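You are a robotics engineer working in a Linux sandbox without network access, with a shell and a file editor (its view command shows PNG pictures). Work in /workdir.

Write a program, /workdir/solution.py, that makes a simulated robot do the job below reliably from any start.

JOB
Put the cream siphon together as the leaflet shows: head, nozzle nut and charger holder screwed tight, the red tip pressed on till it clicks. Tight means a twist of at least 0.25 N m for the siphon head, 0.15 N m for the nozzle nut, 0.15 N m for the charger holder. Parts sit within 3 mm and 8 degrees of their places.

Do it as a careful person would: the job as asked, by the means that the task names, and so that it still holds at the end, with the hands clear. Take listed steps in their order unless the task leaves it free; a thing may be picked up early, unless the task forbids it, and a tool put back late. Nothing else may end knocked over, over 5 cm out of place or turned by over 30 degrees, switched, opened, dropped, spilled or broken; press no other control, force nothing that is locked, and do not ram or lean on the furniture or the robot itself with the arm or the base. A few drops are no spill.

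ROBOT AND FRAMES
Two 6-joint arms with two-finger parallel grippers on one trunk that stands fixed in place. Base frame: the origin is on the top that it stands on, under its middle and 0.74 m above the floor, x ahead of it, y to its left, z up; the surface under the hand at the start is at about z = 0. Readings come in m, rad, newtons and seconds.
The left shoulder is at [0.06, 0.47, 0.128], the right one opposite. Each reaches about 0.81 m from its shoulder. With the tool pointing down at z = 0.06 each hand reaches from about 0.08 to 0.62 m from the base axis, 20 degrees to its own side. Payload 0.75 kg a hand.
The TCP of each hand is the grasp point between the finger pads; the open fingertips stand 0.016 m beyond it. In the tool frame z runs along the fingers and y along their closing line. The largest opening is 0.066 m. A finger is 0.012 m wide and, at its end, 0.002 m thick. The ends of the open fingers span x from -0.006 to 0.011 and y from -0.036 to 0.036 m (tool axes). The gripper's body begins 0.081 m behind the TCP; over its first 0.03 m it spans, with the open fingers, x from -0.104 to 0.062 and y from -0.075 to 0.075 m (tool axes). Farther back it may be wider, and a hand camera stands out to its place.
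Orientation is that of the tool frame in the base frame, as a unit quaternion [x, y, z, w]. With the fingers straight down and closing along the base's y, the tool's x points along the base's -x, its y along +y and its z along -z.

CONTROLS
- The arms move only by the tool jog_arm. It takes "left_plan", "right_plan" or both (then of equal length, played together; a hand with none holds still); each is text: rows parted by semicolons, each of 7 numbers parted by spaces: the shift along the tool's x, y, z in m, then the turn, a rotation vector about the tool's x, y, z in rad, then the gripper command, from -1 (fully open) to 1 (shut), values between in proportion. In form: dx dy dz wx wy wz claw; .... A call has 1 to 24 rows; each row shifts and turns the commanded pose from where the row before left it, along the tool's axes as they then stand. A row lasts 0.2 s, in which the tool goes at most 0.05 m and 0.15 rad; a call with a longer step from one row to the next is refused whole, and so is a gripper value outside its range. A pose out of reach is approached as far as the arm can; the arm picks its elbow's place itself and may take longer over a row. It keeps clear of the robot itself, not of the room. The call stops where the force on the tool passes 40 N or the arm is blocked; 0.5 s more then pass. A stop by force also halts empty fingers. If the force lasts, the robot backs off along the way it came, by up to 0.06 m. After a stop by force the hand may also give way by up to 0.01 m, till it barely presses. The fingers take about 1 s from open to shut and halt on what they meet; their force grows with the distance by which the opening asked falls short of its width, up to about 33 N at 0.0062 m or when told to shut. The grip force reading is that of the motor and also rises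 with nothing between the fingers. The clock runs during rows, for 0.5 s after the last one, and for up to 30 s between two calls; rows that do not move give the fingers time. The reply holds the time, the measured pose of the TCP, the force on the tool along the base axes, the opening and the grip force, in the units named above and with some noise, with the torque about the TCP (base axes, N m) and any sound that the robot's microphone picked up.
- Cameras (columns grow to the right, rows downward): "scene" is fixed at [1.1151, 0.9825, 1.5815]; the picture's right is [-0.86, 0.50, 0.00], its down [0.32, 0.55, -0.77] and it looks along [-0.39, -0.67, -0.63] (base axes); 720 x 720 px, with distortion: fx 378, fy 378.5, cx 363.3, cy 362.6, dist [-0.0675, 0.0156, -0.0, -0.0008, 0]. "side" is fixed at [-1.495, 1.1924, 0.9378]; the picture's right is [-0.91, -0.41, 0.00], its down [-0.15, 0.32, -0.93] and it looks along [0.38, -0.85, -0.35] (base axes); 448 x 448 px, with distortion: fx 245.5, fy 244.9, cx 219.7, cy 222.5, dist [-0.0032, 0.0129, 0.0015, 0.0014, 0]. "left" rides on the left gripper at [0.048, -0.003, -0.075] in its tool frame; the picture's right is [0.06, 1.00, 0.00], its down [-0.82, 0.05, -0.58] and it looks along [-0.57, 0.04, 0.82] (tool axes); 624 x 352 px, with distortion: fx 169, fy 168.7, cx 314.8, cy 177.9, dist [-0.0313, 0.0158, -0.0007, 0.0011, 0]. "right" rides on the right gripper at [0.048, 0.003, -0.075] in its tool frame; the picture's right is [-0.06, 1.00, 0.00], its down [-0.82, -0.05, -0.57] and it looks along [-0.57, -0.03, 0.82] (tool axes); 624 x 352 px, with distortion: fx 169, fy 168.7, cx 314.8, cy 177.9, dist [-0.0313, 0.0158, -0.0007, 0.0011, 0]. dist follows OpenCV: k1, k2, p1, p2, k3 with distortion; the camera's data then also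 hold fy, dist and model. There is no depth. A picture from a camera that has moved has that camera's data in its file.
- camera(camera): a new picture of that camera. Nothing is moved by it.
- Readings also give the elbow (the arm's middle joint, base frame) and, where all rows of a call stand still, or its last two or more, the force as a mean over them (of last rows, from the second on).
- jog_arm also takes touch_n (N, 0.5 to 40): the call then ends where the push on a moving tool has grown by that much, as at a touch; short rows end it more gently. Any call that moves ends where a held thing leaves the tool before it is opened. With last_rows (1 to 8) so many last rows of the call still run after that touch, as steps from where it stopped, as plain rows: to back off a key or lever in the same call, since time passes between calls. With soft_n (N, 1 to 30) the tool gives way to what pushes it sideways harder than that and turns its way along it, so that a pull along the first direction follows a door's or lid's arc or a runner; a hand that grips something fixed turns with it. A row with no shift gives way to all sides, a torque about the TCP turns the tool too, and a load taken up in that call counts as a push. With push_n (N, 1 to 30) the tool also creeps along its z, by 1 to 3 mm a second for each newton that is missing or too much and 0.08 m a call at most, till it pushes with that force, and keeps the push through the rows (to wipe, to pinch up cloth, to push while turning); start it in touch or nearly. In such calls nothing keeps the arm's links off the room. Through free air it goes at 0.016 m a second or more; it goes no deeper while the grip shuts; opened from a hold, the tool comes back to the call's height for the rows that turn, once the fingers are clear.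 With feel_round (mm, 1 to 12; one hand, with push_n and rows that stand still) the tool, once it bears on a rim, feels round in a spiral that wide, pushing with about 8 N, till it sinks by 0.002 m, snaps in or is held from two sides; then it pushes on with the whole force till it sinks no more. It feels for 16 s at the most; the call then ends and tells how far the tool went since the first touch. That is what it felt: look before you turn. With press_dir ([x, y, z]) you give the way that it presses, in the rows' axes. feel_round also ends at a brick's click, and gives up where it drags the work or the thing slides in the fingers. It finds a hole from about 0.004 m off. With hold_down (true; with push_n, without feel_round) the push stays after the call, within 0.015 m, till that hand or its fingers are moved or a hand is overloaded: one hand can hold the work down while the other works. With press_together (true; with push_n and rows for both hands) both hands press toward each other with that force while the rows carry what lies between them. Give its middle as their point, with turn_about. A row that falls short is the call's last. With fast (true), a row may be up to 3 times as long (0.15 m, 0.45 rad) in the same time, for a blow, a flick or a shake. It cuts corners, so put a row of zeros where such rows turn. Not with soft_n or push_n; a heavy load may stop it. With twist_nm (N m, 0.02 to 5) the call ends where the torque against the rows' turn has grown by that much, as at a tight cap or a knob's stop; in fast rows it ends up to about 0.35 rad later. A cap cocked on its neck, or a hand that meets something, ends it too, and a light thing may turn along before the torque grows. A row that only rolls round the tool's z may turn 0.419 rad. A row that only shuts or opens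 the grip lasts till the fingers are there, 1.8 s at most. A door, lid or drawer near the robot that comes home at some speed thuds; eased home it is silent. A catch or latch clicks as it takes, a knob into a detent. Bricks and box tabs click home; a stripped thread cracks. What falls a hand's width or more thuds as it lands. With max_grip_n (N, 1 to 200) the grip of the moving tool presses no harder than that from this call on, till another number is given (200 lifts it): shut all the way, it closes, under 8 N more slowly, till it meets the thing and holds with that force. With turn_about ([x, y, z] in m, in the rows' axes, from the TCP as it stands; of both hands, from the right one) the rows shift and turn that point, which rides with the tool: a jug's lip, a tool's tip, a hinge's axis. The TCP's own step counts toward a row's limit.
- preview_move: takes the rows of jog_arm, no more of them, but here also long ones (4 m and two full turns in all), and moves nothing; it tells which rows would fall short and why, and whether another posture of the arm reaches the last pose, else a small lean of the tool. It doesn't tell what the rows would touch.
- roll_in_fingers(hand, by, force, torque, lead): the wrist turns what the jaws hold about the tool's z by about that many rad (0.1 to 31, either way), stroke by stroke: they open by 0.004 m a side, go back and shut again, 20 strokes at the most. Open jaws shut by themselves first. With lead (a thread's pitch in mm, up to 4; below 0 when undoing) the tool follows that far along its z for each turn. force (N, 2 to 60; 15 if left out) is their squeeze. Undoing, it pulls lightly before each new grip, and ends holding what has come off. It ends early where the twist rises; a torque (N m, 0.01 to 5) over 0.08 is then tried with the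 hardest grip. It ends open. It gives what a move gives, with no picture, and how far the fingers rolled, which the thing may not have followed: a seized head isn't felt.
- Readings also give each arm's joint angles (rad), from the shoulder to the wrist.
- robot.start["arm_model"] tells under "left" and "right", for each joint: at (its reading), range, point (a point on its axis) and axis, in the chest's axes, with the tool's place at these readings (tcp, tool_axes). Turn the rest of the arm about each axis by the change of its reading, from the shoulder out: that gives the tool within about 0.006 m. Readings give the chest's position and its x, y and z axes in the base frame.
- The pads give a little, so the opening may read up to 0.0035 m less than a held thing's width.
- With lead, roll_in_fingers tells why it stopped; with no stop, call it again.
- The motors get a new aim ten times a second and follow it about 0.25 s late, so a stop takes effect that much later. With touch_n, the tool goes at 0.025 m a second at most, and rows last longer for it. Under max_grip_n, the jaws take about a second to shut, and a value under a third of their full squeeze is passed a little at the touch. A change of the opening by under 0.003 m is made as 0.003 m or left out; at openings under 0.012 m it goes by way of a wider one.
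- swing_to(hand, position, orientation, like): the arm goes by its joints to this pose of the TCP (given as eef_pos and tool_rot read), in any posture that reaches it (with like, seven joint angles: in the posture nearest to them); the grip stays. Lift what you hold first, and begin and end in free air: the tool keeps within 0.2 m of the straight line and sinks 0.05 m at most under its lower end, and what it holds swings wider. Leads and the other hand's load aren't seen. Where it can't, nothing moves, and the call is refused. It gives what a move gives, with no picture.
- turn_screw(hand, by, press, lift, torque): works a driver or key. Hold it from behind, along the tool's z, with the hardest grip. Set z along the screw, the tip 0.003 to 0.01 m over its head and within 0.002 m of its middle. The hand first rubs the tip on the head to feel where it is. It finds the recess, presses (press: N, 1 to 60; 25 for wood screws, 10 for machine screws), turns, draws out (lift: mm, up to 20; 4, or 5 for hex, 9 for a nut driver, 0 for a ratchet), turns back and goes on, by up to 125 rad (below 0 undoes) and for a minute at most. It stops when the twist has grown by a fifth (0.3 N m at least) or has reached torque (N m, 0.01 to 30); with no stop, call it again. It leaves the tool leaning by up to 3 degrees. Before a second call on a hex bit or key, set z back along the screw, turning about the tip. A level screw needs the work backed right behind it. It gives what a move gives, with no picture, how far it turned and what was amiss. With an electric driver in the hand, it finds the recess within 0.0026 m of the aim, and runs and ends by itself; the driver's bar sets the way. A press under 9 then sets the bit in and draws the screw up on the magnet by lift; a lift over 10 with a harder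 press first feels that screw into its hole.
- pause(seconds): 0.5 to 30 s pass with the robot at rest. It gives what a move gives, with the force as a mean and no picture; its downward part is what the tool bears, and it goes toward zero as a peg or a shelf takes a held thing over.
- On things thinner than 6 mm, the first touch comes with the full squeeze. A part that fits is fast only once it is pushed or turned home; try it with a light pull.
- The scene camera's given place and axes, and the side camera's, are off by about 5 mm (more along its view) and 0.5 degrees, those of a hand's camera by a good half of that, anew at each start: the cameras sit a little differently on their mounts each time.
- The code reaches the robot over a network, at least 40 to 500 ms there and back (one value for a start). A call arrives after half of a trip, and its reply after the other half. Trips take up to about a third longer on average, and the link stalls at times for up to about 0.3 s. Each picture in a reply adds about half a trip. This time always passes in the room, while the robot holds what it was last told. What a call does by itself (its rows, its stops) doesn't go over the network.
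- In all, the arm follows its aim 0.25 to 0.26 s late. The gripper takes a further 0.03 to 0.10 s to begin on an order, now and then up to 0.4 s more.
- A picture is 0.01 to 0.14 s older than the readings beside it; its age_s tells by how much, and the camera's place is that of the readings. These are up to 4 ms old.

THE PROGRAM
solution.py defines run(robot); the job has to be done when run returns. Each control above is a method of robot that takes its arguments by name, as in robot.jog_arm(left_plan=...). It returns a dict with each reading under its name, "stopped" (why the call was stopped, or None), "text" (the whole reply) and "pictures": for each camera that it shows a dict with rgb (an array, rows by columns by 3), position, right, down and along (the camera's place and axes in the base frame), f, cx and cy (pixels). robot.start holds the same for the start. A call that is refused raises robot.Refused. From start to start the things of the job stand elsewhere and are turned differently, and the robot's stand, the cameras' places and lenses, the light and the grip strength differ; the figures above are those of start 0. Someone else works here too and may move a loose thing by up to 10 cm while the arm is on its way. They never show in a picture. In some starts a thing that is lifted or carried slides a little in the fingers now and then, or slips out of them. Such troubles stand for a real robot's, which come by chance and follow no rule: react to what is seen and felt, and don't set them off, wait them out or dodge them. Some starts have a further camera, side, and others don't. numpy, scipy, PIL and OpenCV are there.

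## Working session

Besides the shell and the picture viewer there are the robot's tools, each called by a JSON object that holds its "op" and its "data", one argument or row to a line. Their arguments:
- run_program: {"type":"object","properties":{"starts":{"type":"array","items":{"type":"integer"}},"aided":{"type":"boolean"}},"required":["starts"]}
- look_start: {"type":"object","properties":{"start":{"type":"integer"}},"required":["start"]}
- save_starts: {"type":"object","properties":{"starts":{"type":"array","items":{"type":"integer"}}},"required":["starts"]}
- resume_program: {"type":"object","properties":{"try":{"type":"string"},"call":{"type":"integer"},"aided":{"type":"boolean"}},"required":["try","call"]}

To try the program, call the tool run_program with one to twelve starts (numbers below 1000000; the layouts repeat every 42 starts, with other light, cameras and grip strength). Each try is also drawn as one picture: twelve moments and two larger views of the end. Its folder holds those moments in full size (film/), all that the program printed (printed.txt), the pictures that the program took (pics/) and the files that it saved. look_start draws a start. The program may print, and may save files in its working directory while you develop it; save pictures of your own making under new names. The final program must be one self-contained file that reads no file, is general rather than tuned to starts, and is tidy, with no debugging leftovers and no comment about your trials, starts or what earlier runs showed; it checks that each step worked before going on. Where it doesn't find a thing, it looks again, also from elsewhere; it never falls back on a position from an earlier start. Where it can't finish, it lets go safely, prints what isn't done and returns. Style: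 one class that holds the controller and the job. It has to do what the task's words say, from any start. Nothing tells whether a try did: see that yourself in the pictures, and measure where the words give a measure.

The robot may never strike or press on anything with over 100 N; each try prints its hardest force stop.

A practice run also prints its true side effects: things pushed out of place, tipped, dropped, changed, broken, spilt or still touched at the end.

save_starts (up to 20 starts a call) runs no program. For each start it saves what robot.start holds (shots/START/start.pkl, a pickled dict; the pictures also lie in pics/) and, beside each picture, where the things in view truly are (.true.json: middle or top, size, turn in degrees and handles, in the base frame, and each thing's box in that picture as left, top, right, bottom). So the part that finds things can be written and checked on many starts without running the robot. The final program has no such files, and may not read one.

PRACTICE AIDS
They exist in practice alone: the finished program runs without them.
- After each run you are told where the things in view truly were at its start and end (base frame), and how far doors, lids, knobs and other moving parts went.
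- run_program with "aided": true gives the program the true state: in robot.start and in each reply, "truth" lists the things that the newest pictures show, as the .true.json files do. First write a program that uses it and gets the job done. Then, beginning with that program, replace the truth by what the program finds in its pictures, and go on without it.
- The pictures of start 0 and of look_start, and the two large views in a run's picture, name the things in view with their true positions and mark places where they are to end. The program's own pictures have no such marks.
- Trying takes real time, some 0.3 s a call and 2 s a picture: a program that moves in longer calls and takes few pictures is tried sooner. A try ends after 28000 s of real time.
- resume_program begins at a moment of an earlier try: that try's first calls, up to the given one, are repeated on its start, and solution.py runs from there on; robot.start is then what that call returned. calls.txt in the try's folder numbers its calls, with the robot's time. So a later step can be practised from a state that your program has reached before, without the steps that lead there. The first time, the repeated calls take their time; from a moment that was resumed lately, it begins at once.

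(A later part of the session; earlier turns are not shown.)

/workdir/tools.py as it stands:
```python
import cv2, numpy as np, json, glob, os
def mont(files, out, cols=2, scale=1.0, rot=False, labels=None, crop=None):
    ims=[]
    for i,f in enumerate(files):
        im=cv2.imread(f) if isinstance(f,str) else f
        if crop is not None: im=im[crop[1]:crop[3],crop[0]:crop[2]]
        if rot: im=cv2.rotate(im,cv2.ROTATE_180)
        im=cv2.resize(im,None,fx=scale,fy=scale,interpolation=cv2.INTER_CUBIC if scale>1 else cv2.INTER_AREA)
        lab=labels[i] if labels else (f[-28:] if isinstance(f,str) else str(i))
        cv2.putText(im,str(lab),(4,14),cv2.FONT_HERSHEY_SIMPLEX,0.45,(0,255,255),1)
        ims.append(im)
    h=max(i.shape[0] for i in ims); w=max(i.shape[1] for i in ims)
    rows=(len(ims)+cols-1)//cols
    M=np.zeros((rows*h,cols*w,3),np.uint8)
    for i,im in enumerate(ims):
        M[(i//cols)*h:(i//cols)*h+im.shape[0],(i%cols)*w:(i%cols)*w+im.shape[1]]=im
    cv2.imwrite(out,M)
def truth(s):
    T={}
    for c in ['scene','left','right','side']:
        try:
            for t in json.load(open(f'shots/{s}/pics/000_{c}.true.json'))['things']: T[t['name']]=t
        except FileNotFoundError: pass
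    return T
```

View /workdir/start0/pics/000_right.png

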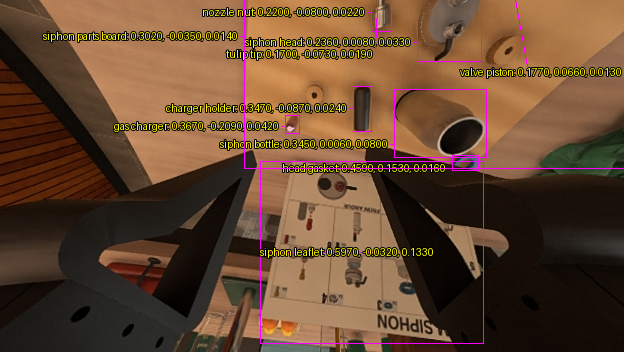

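View /workdir/start0/pics/000_scene.png

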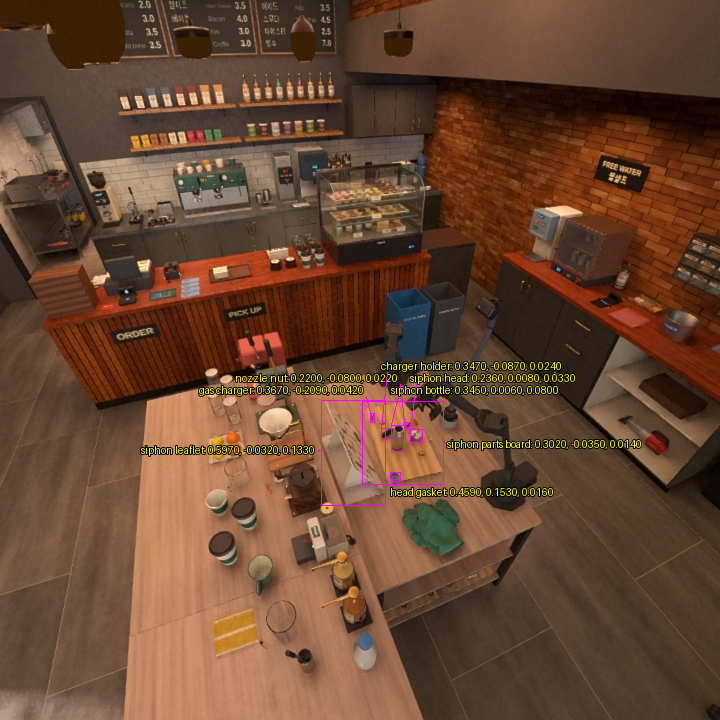

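```bash
cd /workdir; ls v; ls runs/003_start0/pics runs/004_start0/pics runs/005_start0/pics | grep png | tr '\n' ' '; cat runs/005_start0/solution.py; cat runs/004_start0/solution.py
```

```text
a.png
b.png
000_left.png 000_right.png 000_scene.png 000_side.png 005_right.png 000_left.png 000_right.png 000_scene.png 000_side.png 004_right.png 006_right.png 009_right.png 011_right.png 014_right.png 017_right.png 019_right.png 023_right.png 026_right.png 028_right.png 031_right.png 033_right.png 036_right.png 038_right.png 041_right.png 043_right.png 046_right.png 048_right.png 051_right.png 054_right.png 058_right.png 061_right.png 064_right.png 067_right.png 069_right.png 072_right.png 074_right.png 077_right.png 079_right.png 083_right.png 085_right.png 089_right.png 092_right.png 095_right.png 098_right.png 102_right.png 103_right.png 106_right.png 110_right.png 000_left.png 000_right.png 000_scene.png 000_side.png 004_left.png 008_left.png 011_left.png 013_left.png 016_left.png 018_left.png 021_left.png 023_left.png 026_left.png 030_left.png 032_left.png 035_left.png 043_right.png 044_left.png 049_right.png 050_left.png 054_right.png 055_left.png 059_right.png 060_left.png 064_right.png 065_left.png 074_right.png 080_right.png 086_right.png 091_right.png 097_right.png 102_right.png 107_right.png 113_right.png 119_right.png 124_right.png 129_right.png 133_right.png 138_right.png 143_right.png 147_right.png 152_right.png 157_right.png 161_right.png 166_right.png import sys; sys.path.insert(0,'/workdir')
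from dev import *
OFF={'right':np.array([-15,7,-2,-50,5,-52])*1e-3,'left':np.zeros(6)}
def run(robot):
    d=Dev(robot); tr={t['name']:t for t in robot.start['truth']}
    obs=[(np.array(t['centre']),max(t['size'][:2] if t['tilt']<45 else t['size'])/2,t['foot_top_z'][1]) for n,t in tr.items() if 'board' not in n and 'leaflet' not in n and 'size' in t]
    obs+=[(np.array([0.46,0.45,0]),0.17,0.13)]
    def clear(h,q,m):
        P=rough_points(h,q)
        if P[:,2].min()<0.018+m or P[:,0].max()>0.47: return False
        return all(not np.any((np.hypot(*(P[:,:2]-c[:2]).T)<r+m)&(P[:,2]<z+m)) for c,r,z in obs)
    def path_ok(h,q0,q1,m): return all(clear(h,q0+(q1-q0)*t,m) for t in np.linspace(0,1,25))
    def go(h,p,R,g=None,m=0.012):
        q=ik(h,T(R,p),d.q(h))
        if q is None: print('no ik',h,p); return False
        d.joints(h,q-OFF[h],g=g,hold=2); return True
    rng=np.random.default_rng(1)
    try:
        # left arm calibration
        go('right',[0.25,-0.33,0.3],down(0.3)); n=0
        while n<12:
            p=np.array([rng.uniform(0.2,0.4),rng.uniform(0.0,0.25),rng.uniform(0.22,0.3)])
            R=down(rng.uniform(-2.0,1.2),rng.uniform(-0.5,0.5),rng.uniform(-0.5,0.5))
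            q=ik('left',T(R,p),d.q('left'))
            if q is None or abs(q[3])>1.5: continue
            go('left',p,R); d.pic('left'); n+=1
        # right camera looks at the left gripper
        go('left',[0.2,0.12,0.2],down(0)); go('right',[0.2,-0.05,0.25],down(1.57,1.2))
        for yaw,g in [(0,-1),(-1.57,-1),(-3.14,-1),(-3.14,1),(-3.9,1)]:
            go('left',[0.2,0.12,0.2],down(yaw),g=g); d.rows('left',[d.cmd['left']]*4); d.pic('right'); d.pic('left')
        go('left',[0.2,0.12,0.2],down(-1.57),g=-1)
        go('left',[0.2,0.35,0.3],down(-0.5))
        h='right'; go(h,[0.25,-0.2,0.28],down(0.8))
        for name,dz,cnt in [('nozzle nut',0,3),('tulip tip',0,2),('siphon head',0.01,4),('valve piston',0,2),('charger holder',0,3),('gas charger',0,2),('siphon bottle',0.06,3)]:
            c=np.array(tr[name]['centre'])+[0,0,dz]; used=[]
            for k in range(cnt):
                best=None
                for _ in range(1500):
                    yaw=rng.uniform(-1.5,3.5); tilt=rng.uniform(0.0,0.9); R=down(yaw,tilt)
                    ray=MOUNT[h][:3,:3]@unit([0,rng.uniform(-0.55,0.2),1]); dist=rng.uniform(0.075,0.15)
                    p=c-R@(MOUNT[h][:3,3]+ray*dist); q=ik(h,T(R,p),d.q(h),0.1)
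                    if q is None or abs(q[3])>1.7 or q[4]<0: continue
                    v=R@ray; s=-dist*10-0.6*abs(v[2])+(min(1.0,min(np.linalg.norm(v-u) for u in used)) if used else 0)*1.5
                    if best is not None and s<best[0]: continue
                    qu=ik(h,T(R,[p[0],p[1],0.24]),q,0.05)
                    if qu is None or not path_ok(h,qu,q,0.011) or not path_ok(h,d.q(h)+OFF[h],qu,0.02): continue
                    best=(s,q,qu,v)
                if best is None: print('none',name); continue
                s,q,qu,v=best; used.append(v)
                d.joints(h,qu-OFF[h]); d.joints(h,q-OFF[h],hold=2,v=0.03); d.pic(h); d.joints(h,qu-OFF[h])
    finally:
        d.save()
import sys; sys.path.insert(0,'/workdir')
from dev import *
def down(yaw,tilt=0.0,lean=0.0):
    """tool pointing down, camera looking toward heading yaw; tilt pitches the fingers toward that heading"""
    return rz(yaw)@ry(-tilt)@rx(lean)@np.diag([-1,1,-1.0])
def run(robot):
    d=Dev(robot); tr={t['name']:np.array(t['centre']) for t in robot.start['truth']}
    def go(h,p,R,g=None):
        M=T(R,p); q=ik(h,M,d.q(h))
        if q is None: print('no ik',h,p); return False
        d.joints(h,q,g=g,hold=3); return True
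    rng=np.random.default_rng(0)
    try:
        go('left',[0.25,0.33,0.3],down(-0.3))
        for p,R in [([0.40,-0.08,0.24],down(-0.17,0.6)),([0.44,-0.12,0.22],down(-0.17,0.9)),([0.44,0.02,0.25],down(-0.17,0.9)),([0.45,-0.10,0.20],down(-0.17,0.4))]:
            if go('right',p,R): d.pic('right')
        n=0
        while n<26:
            p=np.array([rng.uniform(0.2,0.4),rng.uniform(-0.25,0.1),rng.uniform(0.2,0.3)])
            R=down(rng.uniform(-1.2,2.0),rng.uniform(-0.5,0.5),rng.uniform(-0.5,0.5))
            q=ik('right',T(R,p),d.q('right'))
            if q is None or abs(q[3])>1.5: continue
            go('right',p,R); d.pic('right'); n+=1
        go('right',[0.3,-0.1,0.25],down(0))
        for name,hs in [('nozzle nut',[0.07,0.035]),('tulip tip',[0.035]),('siphon head',[0.08,0.05]),('valve piston',[0.04])]:
            for hh in hs:
                if go('right',tr[name]+[0,0,hh],down(0.0 if name!='valve piston' else 0.0)): d.pic('right')
            d.line('right',T(d.cmd['right'][:3,:3],d.cmd['right'][:3,3]+[0,0,0.08]))
        go('right',[0.25,0.0,0.25],down(0))
        for hh in [0.12,0.095]:
            go('right',tr['siphon bottle']+[0,0,hh],down(0)); d.pic('right')
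        go('right',[0.35,-0.1,0.25],down(0))
        go('right',tr['gas charger']+[0,0,0.06],down(0)); d.pic('right')
        go('right',tr['gas charger']+[0,0,0.06],down(0),g=1); d.rows('right',[d.cmd['right']]*5); d.pic('right')
    finally:
        d.save()
```

```bash
cd /workdir; python -c "
from tools import *
mont(['runs/004_start0/pics/%03d_right.png'%i for i in (4,6,9,11)],'v/a.png',cols=2,scale=1.4,rot=True)
mont(['runs/005_start0/pics/%03d_right.png'%i for i in (74,80,91,102,107,113,124,133,138,147,157,166)],'v/b.png',cols=3,scale=1.0,rot=True)
"
```

```text
(no output)
```

View /workdir/v/a.png

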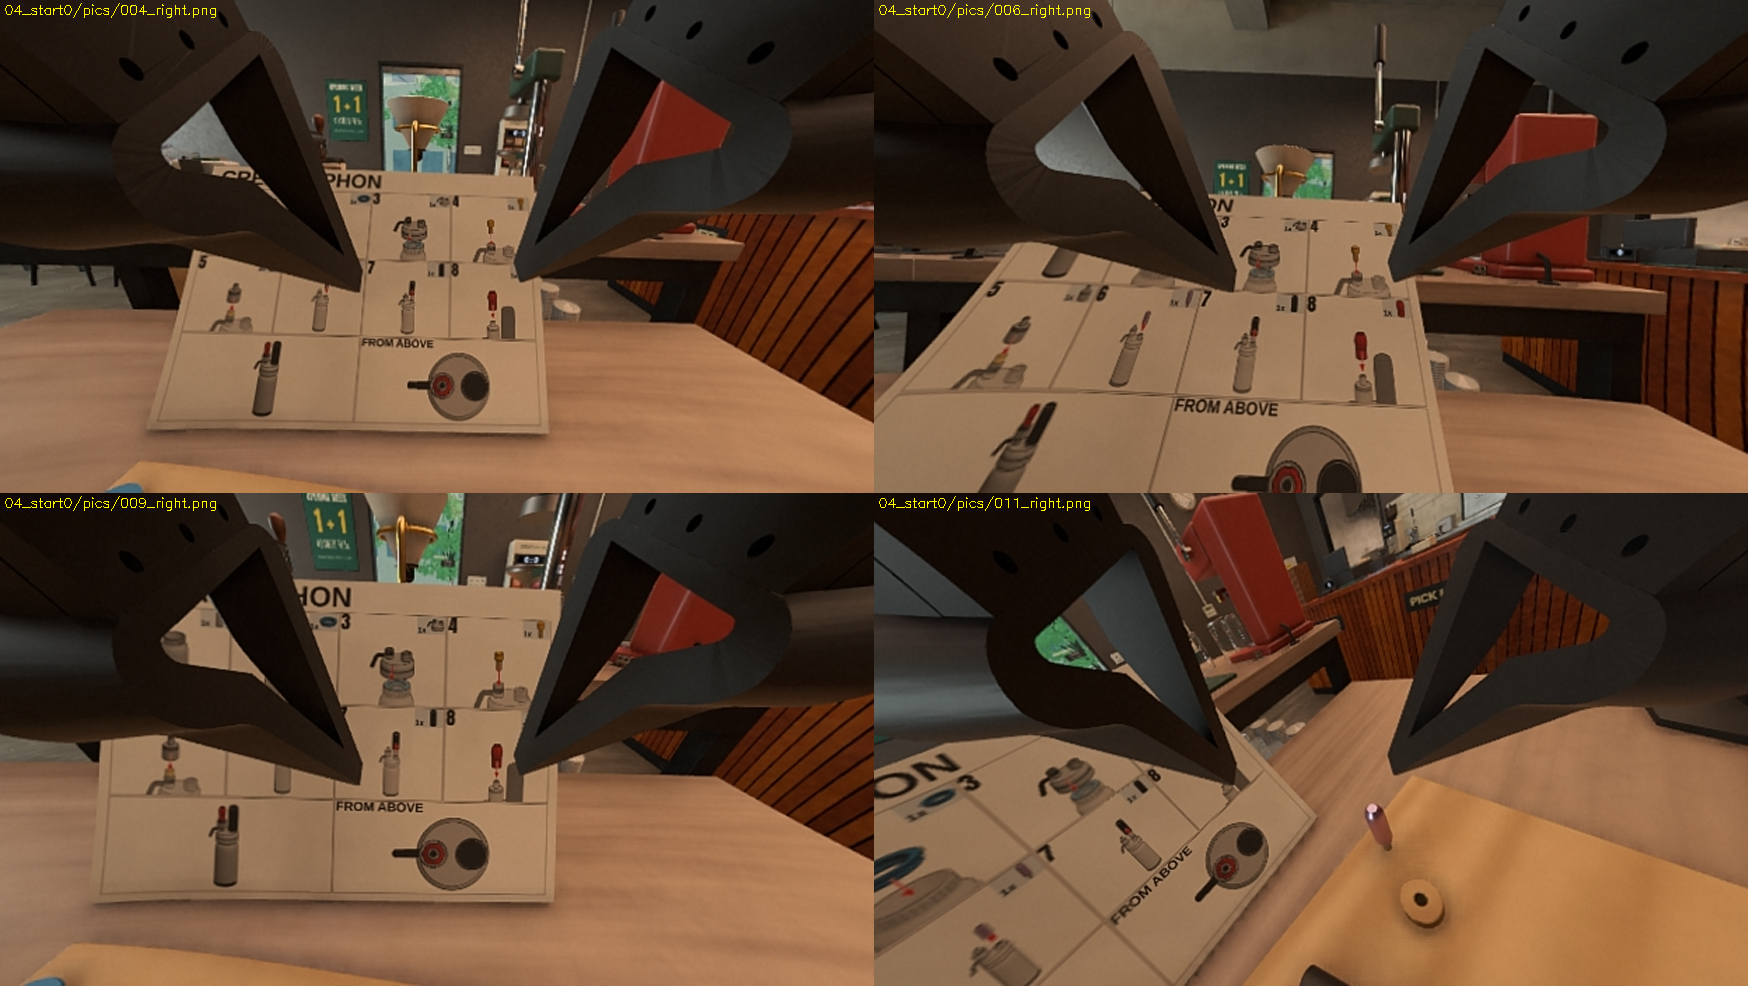

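View /workdir/v/b.png

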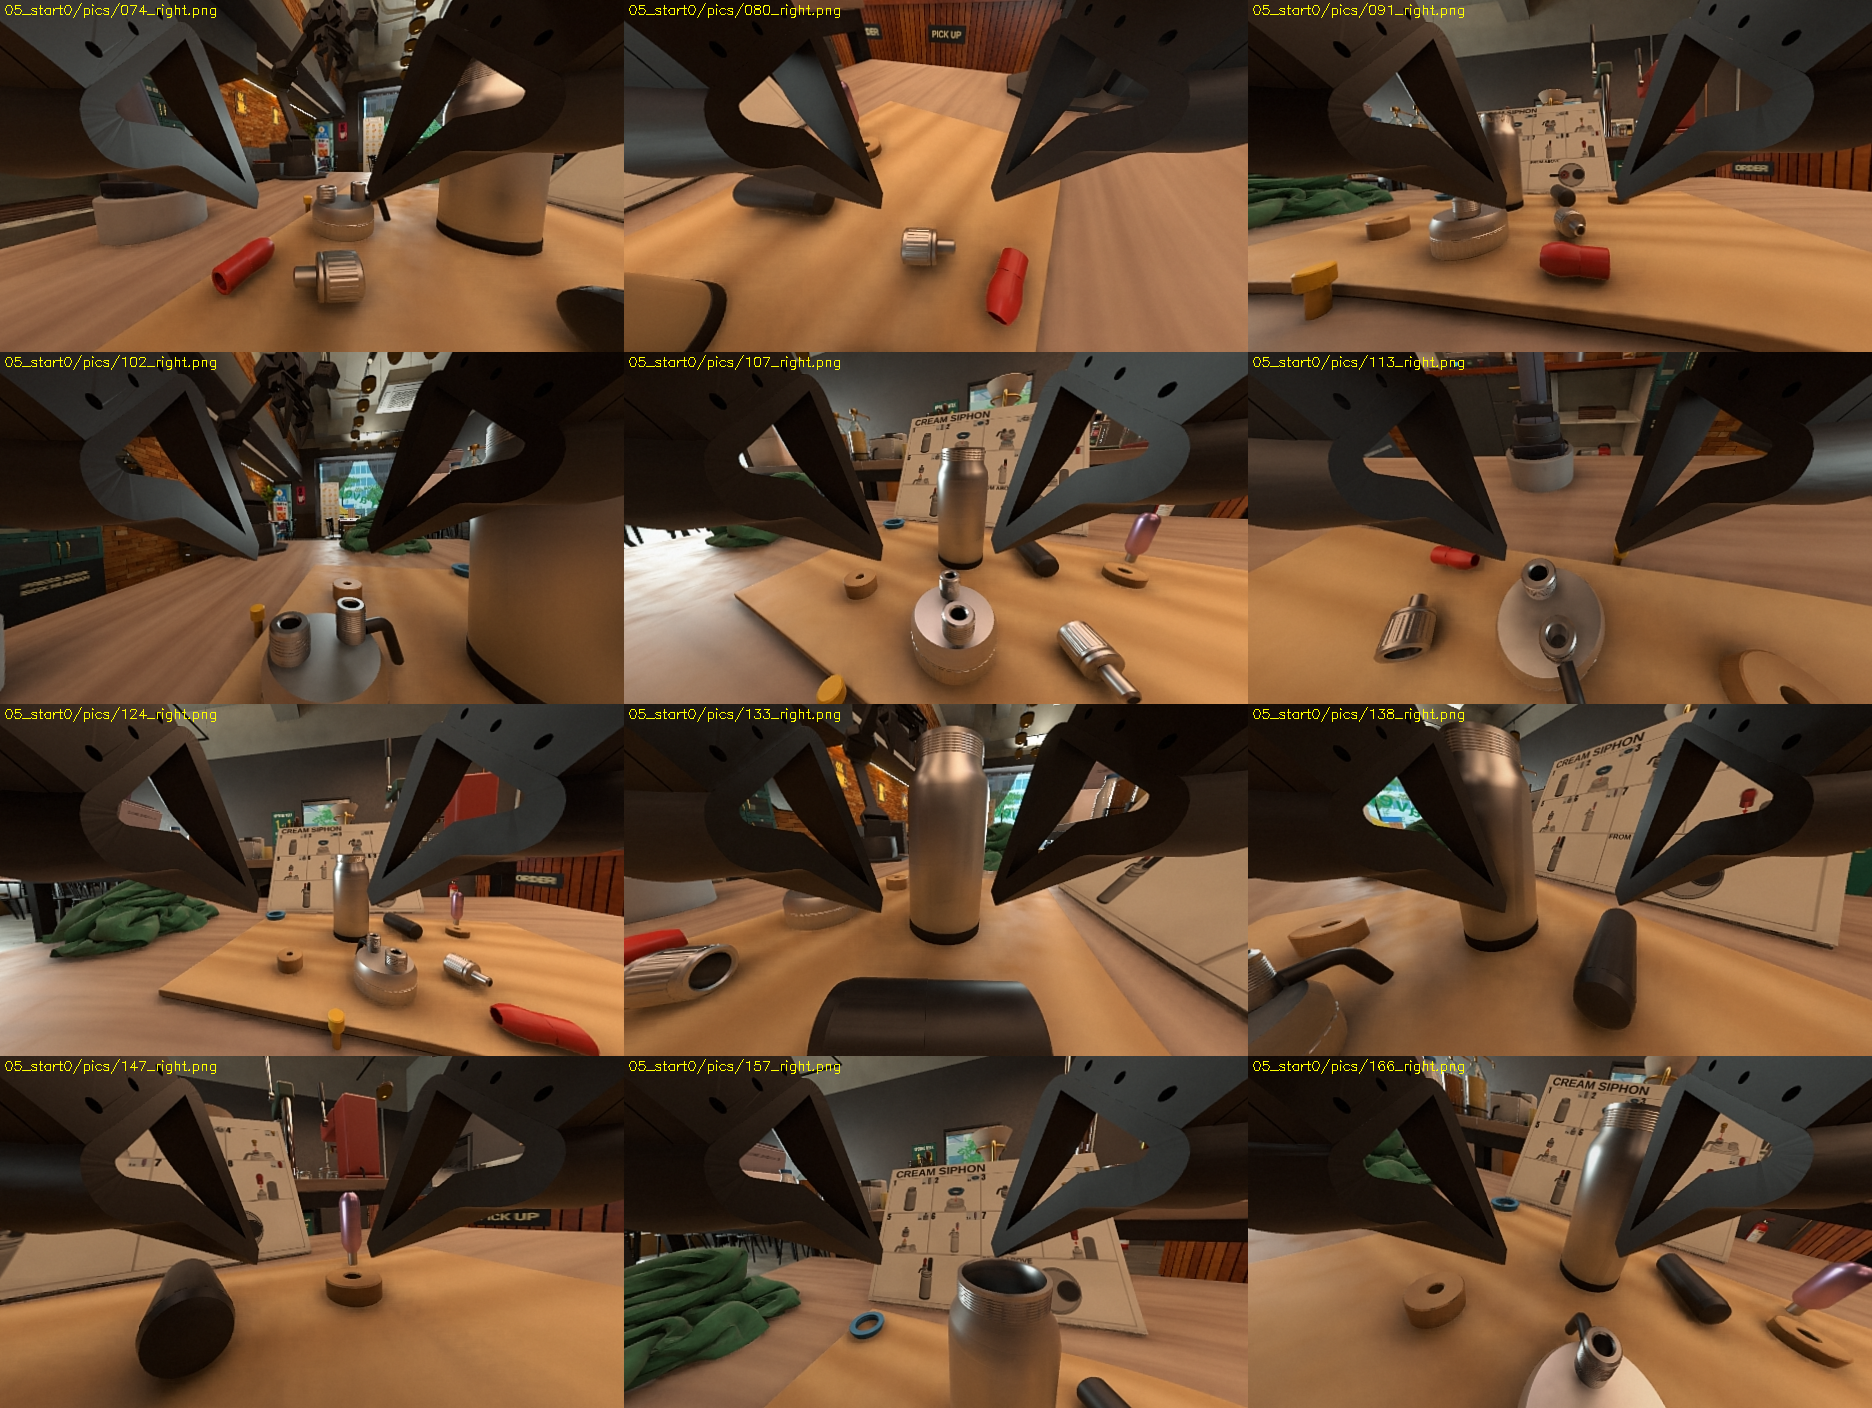

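```bash
cd /workdir; cat t6.py; python t6.py 2>&1 | head -90
```

```text
from dev import *
import sys
np.set_printoptions(precision=1,suppress=True,linewidth=170)
log=pickle.load(open(sys.argv[1]+'/log.pkl','rb')); h='right'; k=0
for i,(n,a,r,cmd) in enumerate(log):
    if n=='mark': k+=1; print('---'); j=0; continue
    if k==0: continue
    if k<3:
        q=ik(h,poseof(r,h),qof(r,h)); qc=ik(h,cmd[h],q)
        if j==0: q0=qc
        j+=1; f=np.array(r.get('right_mean force',r['right_ft_force'])); tau=jac(h,q).T@np.r_[f,r['right_moment']]
        if len(sys.argv)>2 or j%3==1: print('%4.0f'%((qc-q0)[0]*1000),(qc-q)*1000,'tau',tau*10,f)
    elif len(sys.argv)>2: print(n,{x:y for x,y in a.items() if 'plan' not in x},r['time'],r['stopped'],r['right_eef_pos'],r['right_ft_force'],r['right_joint angles'][-1],r['right_grip_width'],{x:y for x,y in r.items() if x not in log[0][2] and 'left' not in x and 'allow' not in x})
Traceback (most recent call last):
  File "/workdir/t6.py", line 4, in <module>
    log=pickle.load(open(sys.argv[1]+'/log.pkl','rb')); h='right'; k=0
                         ~~~~~~~~^^^
IndexError: list index out of range
```

```bash
cd /workdir; python t6.py runs/006_start1 x 2>&1 | cut -c1-260 | head -100
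```

```text
---
   0 [ -2.  -25.4  10.2   9.1  -6.5  -2.6] tau [ -2.3  -2.7 -20.8   0.1 -16.2   0.2] [1.6 8.7 2.5]
  10 [  2.2 -25.4  10.9   7.1  -9.2  -0.9] tau [ -7.3  -5.9 -28.6  -3.1 -20.9   0.1] [ 2.9 11.1  3.8]
  20 [  0.3 -21.    2.   11.9   1.2  -1.3] tau [ -4.2  -8.7 -29.7  -1.3 -19.9  -0.2] [ 2.1 10.8  4.4]
  30 [  0.2 -24.6   9.2  10.4  -6.7  -2.5] tau [ -1.1  -1.7 -20.9  -0.3 -16.   -0.1] [1.1 9.  2.6]
  40 [ -1.1 -26.4  10.7  11.9  -7.4  -4.3] tau [  0.1 -10.1 -30.1   0.8 -19.5   0. ] [ 0.8 10.6  4.7]
  44 [ -0.3 -28.2  13.3  10.2  -9.2  -3.9] tau [ -3.8  -7.4 -28.5  -1.2 -19.7  -0.1] [ 1.6 10.5  4.1]
  48 [ -1.4 -28.   11.5  10.  -10.1  -1.1] tau [ -0.4  -6.8 -29.    0.7 -20.3   0.5] [ 0.7 11.   4.1]
  44 [ -4.8 -24.1   7.3   5.9  -5.9  -4.4] tau [ -1.   -6.9 -25.3   1.4 -16.9   0.2] [0.8 9.3 3.8]
  40 [ -6.1 -19.2   2.4   3.3  -0.7  -4.1] tau [  1.8   1.5 -16.9   2.  -14.4  -0. ] [0.2 8.1 1.7]
  36 [ -6.  -15.7  -1.2   3.4   1.8  -3.7] tau [ 0.5 11.7  7.9  0.3 -0.6 -0.2] [-0.1 -0.3 -2.9]
  32 [ -9.1 -12.1  -3.6   7.9   4.7  -6.1] tau [ 1.7  8.  10.2  0.6  3.4  0.2] [-0.6 -2.3 -2.5]
  28 [-5.7 -6.4 -8.5  2.3  6.  -3. ] tau [ 0.9 13.8 18.5  0.2  7.4  0.1] [-0.6 -4.3 -4.2]
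  24 [-9.6 -3.2 -4.1  9.6  2.8 -6.4] tau [-0.1 10.4 22.5 -0.2 12.7  0.3] [-0.7 -7.1 -4.1]
  20 [-8.8 -0.2 -6.8  5.5  6.2 -4.1] tau [-0.6  2.1  6.2  0.   3.4  0.4] [-0.2 -2.3 -1.2]
  16 [ -8.1   4.6 -12.3   4.2  10.7  -3.1] tau [ 0.4 10.9 19.4  0.5  9.7  0.2] [-0.7 -5.6 -3.9]
  12 [-8.7  7.5 -7.6  5.8  4.4 -3.7] tau [ 2.1 13.6 29.2  0.4 16.8  0.3] [-1.5 -9.1 -5.3]
   8 [-7.6 10.5 -8.5  4.7  3.6 -6.7] tau [ 1.1 12.  29.1 -0.  17.5 -0.1] [-1.3 -9.6 -5.1]
   4 [-5.8  7.2 -2.9  1.  -0.7 -5.2] tau [ 4.7  9.9 26.5  1.5 16.5 -0. ] [-2.1 -9.  -4.5]
   0 [-6.9 11.4 -5.7  3.9  3.6 -5.6] tau [ 1.9 11.9 28.4  0.5 16.8 -0. ] [-1.6 -9.4 -5.1]
  -4 [-6.2 12.5 -7.8  1.5  4.3 -4.7] tau [ 3.9 10.1 27.5  1.5 17.6  0.1] [-2.1 -9.3 -4.5]
  -8 [-5.6  8.7 -0.2  2.5 -5.3 -2.3] tau [ 3.6 13.6 29.5  1.4 17.4  0.1] [-2.1 -9.3 -5.3]
  -4 [ -1.4   4.5   4.8   6.5 -10.1   1.9] tau [-1.7  7.9 23.  -1.6 16.  -0.1] [-0.7 -8.  -3.4]
   0 [ 1.3 -2.1 12.4  7.2 -9.6  2.7] tau [-1.4 -6.7 -8.5 -0.8 -2.5 -0. ] [0.6 2.1 2.3]
   4 [  0.4  -5.1  15.2  11.3 -13.2   1.8] tau [-2.7 -3.9 -3.9 -1.6 -0.9 -0.2] [0.7 0.6 1.1]
   8 [  1.6 -10.2  17.2   9.5 -11.6   1.1] tau [  3.7  -7.3 -15.2   1.4  -7.9  -0.2] [-0.1  5.1  3.1]
  12 [ -0.1 -13.2  12.4  10.9 -10.4  -0.5] tau [ -2.7  -9.5 -17.3  -1.5  -9.1  -0. ] [1.2 5.1 3.4]
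  16 [ -1.5 -17.1   5.3  12.2  -3.3  -1.6] tau [ -2.7  -7.6 -25.4  -0.5 -17.1  -0. ] [1.6 9.2 3.8]
  20 [ -3.6 -20.4   8.6  16.3  -6.9  -5.2] tau [ -4.9  -9.  -26.6  -1.9 -17.8   0. ] [2.  9.2 4. ]
  24 [ -3.6 -23.6   4.3  13.1   0.6  -5.4] tau [ -3.7  -3.4 -26.5  -1.4 -20.   -0.2] [ 1.9 10.9  3.3]
  28 [ -0.9 -27.4   8.8  11.4  -4.1  -6. ] tau [ -3.9  -5.  -22.4  -1.2 -15.9   0.3] [1.6 8.6 3.1]
  32 [ -0.5 -32.2  15.1   9.8  -9.8  -0.7] tau [  0.1  -3.  -21.5   0.4 -16.5  -0.2] [0.8 8.8 2.6]
  36 [  0.5 -30.7  17.2   7.9 -11.9   2.5] tau [ -1.6  -4.9 -28.6  -0.1 -21.3  -0.1] [ 1.3 11.4  3.7]
  40 [ -1.9 -26.1  10.6  13.2  -6.2  -2.1] tau [ -6.6  -7.3 -27.7  -1.7 -19.   -0.5] [ 2.3 10.1  4. ]
  44 [  0.5 -25.6   8.3  11.5  -5.6   0.1] tau [ -5.7  -5.7 -26.6  -2.1 -18.7  -0.2] [ 2.  10.1  3.7]
  44 [  0.5 -25.6   8.3  11.5  -5.6   0.1] tau [ -3.5  -7.4 -29.5  -1.2 -20.6   0.1] [ 1.5 10.9  4.2]
 -17 [-14.6  -5.8   2.8   4.9   0.6 -11.5] tau [  1.2  -0.9 -17.5   2.2  -8.1  -0.2] [0.3 5.2 3.3]
 -17 [ -1.1  18.6  12.1   8.3 -11.3  -5.8] tau [ 0.2 -5.1 -7.2 -0.4  0.1 -0.1] [0.1 0.9 2.3]
---
   0 [ -1.1  18.6  12.1   8.3 -11.3  -5.8] tau [ -0.4  -8.  -10.6   0.2  -0.8   0.3] [0.2 1.1 3.2]
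  10 [ 1.5  8.4  7.6  9.5 -5.4 -7.5] tau [ -2.5  -4.7 -16.   -2.3  -5.9  -0.5] [1.6 3.6 1.5]
  20 [ 1.2 -1.4 10.7  9.1 -9.  -1.6] tau [ -2.5  -4.5 -19.8  -1.6  -8.5  -0.3] [1.6 4.9 1.1]
  30 [ -0.3 -11.6  11.   15.7  -8.7  -7.7] tau [ -0.9  -1.3 -21.3  -0.7 -11.1  -0.5] [ 1.2  6.4 -0.4]
  40 [  1.8 -14.2  12.   13.  -10.1  -5. ] tau [ -1.7  -3.6 -24.1  -1.1 -12.1  -0.8] [1.5 6.6 0.2]
  44 [ 0.8 -8.6  4.4  8.5  4.8 -1.6] tau [  0.7  -4.  -19.8   0.9  -9.5  -0.2] [0.2 5.2 0.5]
  48 [  1.5 -11.8   9.4  10.8   0.6  -0.1] tau [ -1.6  -0.4 -16.2  -0.7 -11.1  -0.5] [ 1.1  5.  -1.5]
  44 [-2.5 -7.8  5.4  6.8  4.6 -4.1] tau [  2.1  -0.3 -13.7   1.4  -8.3  -0.2] [-0.4  4.4 -0.9]
  40 [-5.8 -2.9  0.9  5.2  1.1 -6.1] tau [-1.8  3.8  5.5 -0.1 -0.3  0.5] [ 0.4 -0.7 -1.9]
  36 [-2.5  0.4 -3.6  0.8  5.9 -6.8] tau [3.6 6.  8.  2.3 0.4 0.2] [-1.5 -0.6 -2.6]
  32 [-5.5  5.7 -7.7  7.5  6.1 -6.4] tau [ 1.2  5.1 10.3  0.9  2.1  0.5] [-0.8 -1.7 -2.1]
  28 [-2.7  9.7 -9.   3.9  1.3 -2.7] tau [ 2.1  5.7 17.7  1.4  6.   0.1] [-1.2 -3.9 -2. ]
  24 [-2.9 13.5 -9.2  1.5  3.  -5.5] tau [ 2.2  3.2 13.9  1.4  5.4  0.3] [-1.3 -3.4 -1. ]
  20 [ -3.9  16.8 -12.9   4.3   7.7  -6.1] tau [ 2.4  5.5 20.5  1.2  8.9  0.2] [-1.5 -4.8 -1.3]
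  16 [ -7.4  16.6 -13.7   9.6   9.  -15.1] tau [ 0.5  8.1 24.4 -0.2  9.2  0. ] [-0.8 -5.4 -2.4]
  12 [ -8.6  19.1 -14.4   5.8   8.3 -18.1] tau [-0.5  4.3 22.  -0.3  9.8  0.2] [-0.6 -5.8 -0.9]
   8 [ -6.7  19.1 -12.2   7.3   5.8 -10.9] tau [ 3.7  4.5 20.4  2.7  8.5  0.7] [-2.3 -5.  -1.2]
   4 [ -3.9  22.4 -16.3   3.   10.3  -7.9] tau [ 3.8  3.6 18.7  2.1  8.9  0.2] [-2.1 -4.7 -0.6]
   0 [ -9.2  19.3 -12.3   8.5   7.  -13.2] tau [-0.5  3.4 22.2  0.4 11.2  0.7] [-0.9 -6.1 -0.2]
  -4 [ -9.4  18.6 -13.   12.    7.2 -17.8] tau [ 0.1  4.1 20.1  0.7  8.8  0.6] [-1.  -5.2 -0.9]
  -8 [ -6.7  21.7 -16.8   6.3  10.2 -15.6] tau [ 2.6  5.  21.1  1.6  9.5  0.2] [-1.8 -5.1 -1. ]
  -4 [ -5.8  16.7  -9.7  10.4   4.2 -16.2] tau [-1.3  4.9 24.3 -0.4 10.9  0.3] [-0.6 -6.4 -1. ]
   0 [-2.8 14.  -6.5  7.2  2.  -9. ] tau [ 0.3  2.4 14.3 -0.2  8.4  0.2] [-0.7 -3.8  0.3]
   4 [-3.5  7.8 -0.8 11.6 -4.1 -8.6] tau [ 0.2  3.1 12.6 -1.3  7.3 -0.5] [-0.3 -3.1  0. ]
   8 [-1.   4.2  2.2 12.2 -7.9 -2.6] tau [ 1.7  0.9 -1.1  0.   0.8 -0.8] [-0.2  0.7  0.3]
  12 [-0.6  1.7  4.3  9.9 -1.7 -5.6] tau [ -3.7  -5.4 -20.6  -2.5  -8.3  -0.6] [2.2 4.8 1.5]
  16 [-1.3 -2.3  5.8 12.4 -4.6 -5.3] tau [ -3.6  -3.4 -17.5  -2.4  -7.6  -0.6] [2.1 4.4 0.8]
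  20 [-2.  -7.7  7.1 11.  -3.1 -5.5] tau [  1.3  -2.7 -20.2   0.8  -9.6  -0. ] [0.2 5.8 0.3]
  24 [-2.  -7.4  6.2  9.5 -2.2 -9.3] tau [ -1.2  -1.8 -20.1   0.2  -9.8   0.2] [1.  5.9 0. ]
  28 [ -4.  -10.3   7.7  13.4  -1.7 -11. ] tau [ -2.2  -4.7 -21.9   0.   -9.6   0.2] [1.3 5.6 1. ]
  32 [-1.1 -9.6  7.1 12.  -4.8 -4.9] tau [ -1.8  -2.1 -21.    0.2 -10.6   0.2] [ 1.2  6.1 -0.1]
  36 [ -3.5  -9.5   6.1  16.   -1.6 -18.4] tau [ -1.3  -1.2 -20.5  -0.2 -10.9  -0.1] [ 1.1  6.2 -0.5]
  40 [ -0.  -12.5   8.5  14.5  -3.5 -14.7] tau [ -0.5  -2.1 -18.4   0.   -8.7  -0.1] [0.7 5.3 0.2]
  44 [ -1.4  -9.8   5.1  14.2   4.5 -11.5] tau [ -0.6  -0.5 -19.4  -0.2 -10.2  -0.5] [ 0.9  6.1 -0.6]
  44 [ -1.8  -9.7   5.   14.2   4.5 -11.9] tau [ -2.1  -2.2 -20.9  -1.4 -10.4  -0.4] [ 1.4  6.  -0. ]
   0 [ 0.5 14.1  4.4  4.1 -2.  -1.4] tau [ 0.4 -2.2  1.9  1.2  4.2  0.4] [-0.4 -1.   1.9]
---
jog_arm {'touch_n': 3} 86.6 stopped in row 14 (right hand): the force on the tool changed by as much as was asked; the commanded pose now lies on the row's line, as far along as the tool got [0.1002, -0.1942, 0.0143] [-1.2, 0.6, 4.8] -0.03 0.0 {'stopped in row
jog_arm {} 87.6 None [0.1002, -0.1942, 0.0143] [-0.9, -0.3, 6.0] -0.03 0.0 {'right_mean force': [-0.04, 0.04, 5.51]}
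jog_arm {'push_n': 15} 89.0 None [0.1004, -0.1942, 0.0143] [-1.4, -11.8, 26.4] -0.028 0.0 {'right_mean force': [-1.19, -8.37, 19.06]}
jog_arm {} 90.0 None [0.1004, -0.1942, 0.0143] [-1.5, -11.5, 26.0] -0.028 0.0 {'right_mean force': [-1.52, -11.6, 25.63]}
jog_arm {} 91.0 None [0.0994, -0.1988, 0.0208] [-0.5, -1.0, -4.5] -0.026 0.0 {}
jog_arm {} 92.4 None [0.1014, -0.199, 0.0519] [-0.7, -0.9, -4.4] -0.03 0.033 {}
roll_in_fingers {'hand': 'right', 'by': 3.0, 'lead': 2.0, 'torque': 0.2} 96.0 the jaws are shut, and hold nothing [0.1019, -0.1987, 0.0528] [-0.2, -1.3, -3.9] -0.03 0.0 {'right_mean force': [-0.77, -1.18, -3.64], 'fingers rolled': 0.0, 'strokes': 0}
jog_arm {} 97.8 None [0.1022, -0.1988, 0.0528] [-0.1, -0.6, -0.5] -0.024 0.033 {'right_mean force': [0.84, -0.18, -0.81]}
jog_arm {} 99.0 None [0.1023, -0.1988, 0.0528] [0.3, 0.1, -1.0] -0.023 0.066 {'right_mean force': [0.69, -0.32, -0.68]}
jog_arm {} 100.0 None [0.1024, -0.1988, 0.0528] [0.0, -0.2, -1.4] -0.021 0.0501 {'right_mean force': [0.7, -0.35, -0.93]}
jog_arm {} 101.1 None [0.1022, -0.1988, 0.0528] [0.0, 0.5, 0.8] -0.03 0.033 {'right_mean force': [0.6, 0.68, 0.14]}
jog_arm {} 102.0 None [0.1024, -0.1988, 0.0528] [1.0, 0.2, -0.9] -0.026 0.0171 {'right_mean force': [0.57, 0.13, -0.31]}
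jog_arm {} 103.0 None [0.102, -0.1988, 0.0528] [1.0, -2.3, -0.7] -0.023 0.0099 {'right_mean force': [0.44, -1.19, -0.68]}
jog_arm {} 104.4 None [0.1018, -0.1987, 0.0528] [0.3, 3.1, 0.8] -0.024 0.0039 {'right_mean force': [0.18, 1.97, 0.52]}
```

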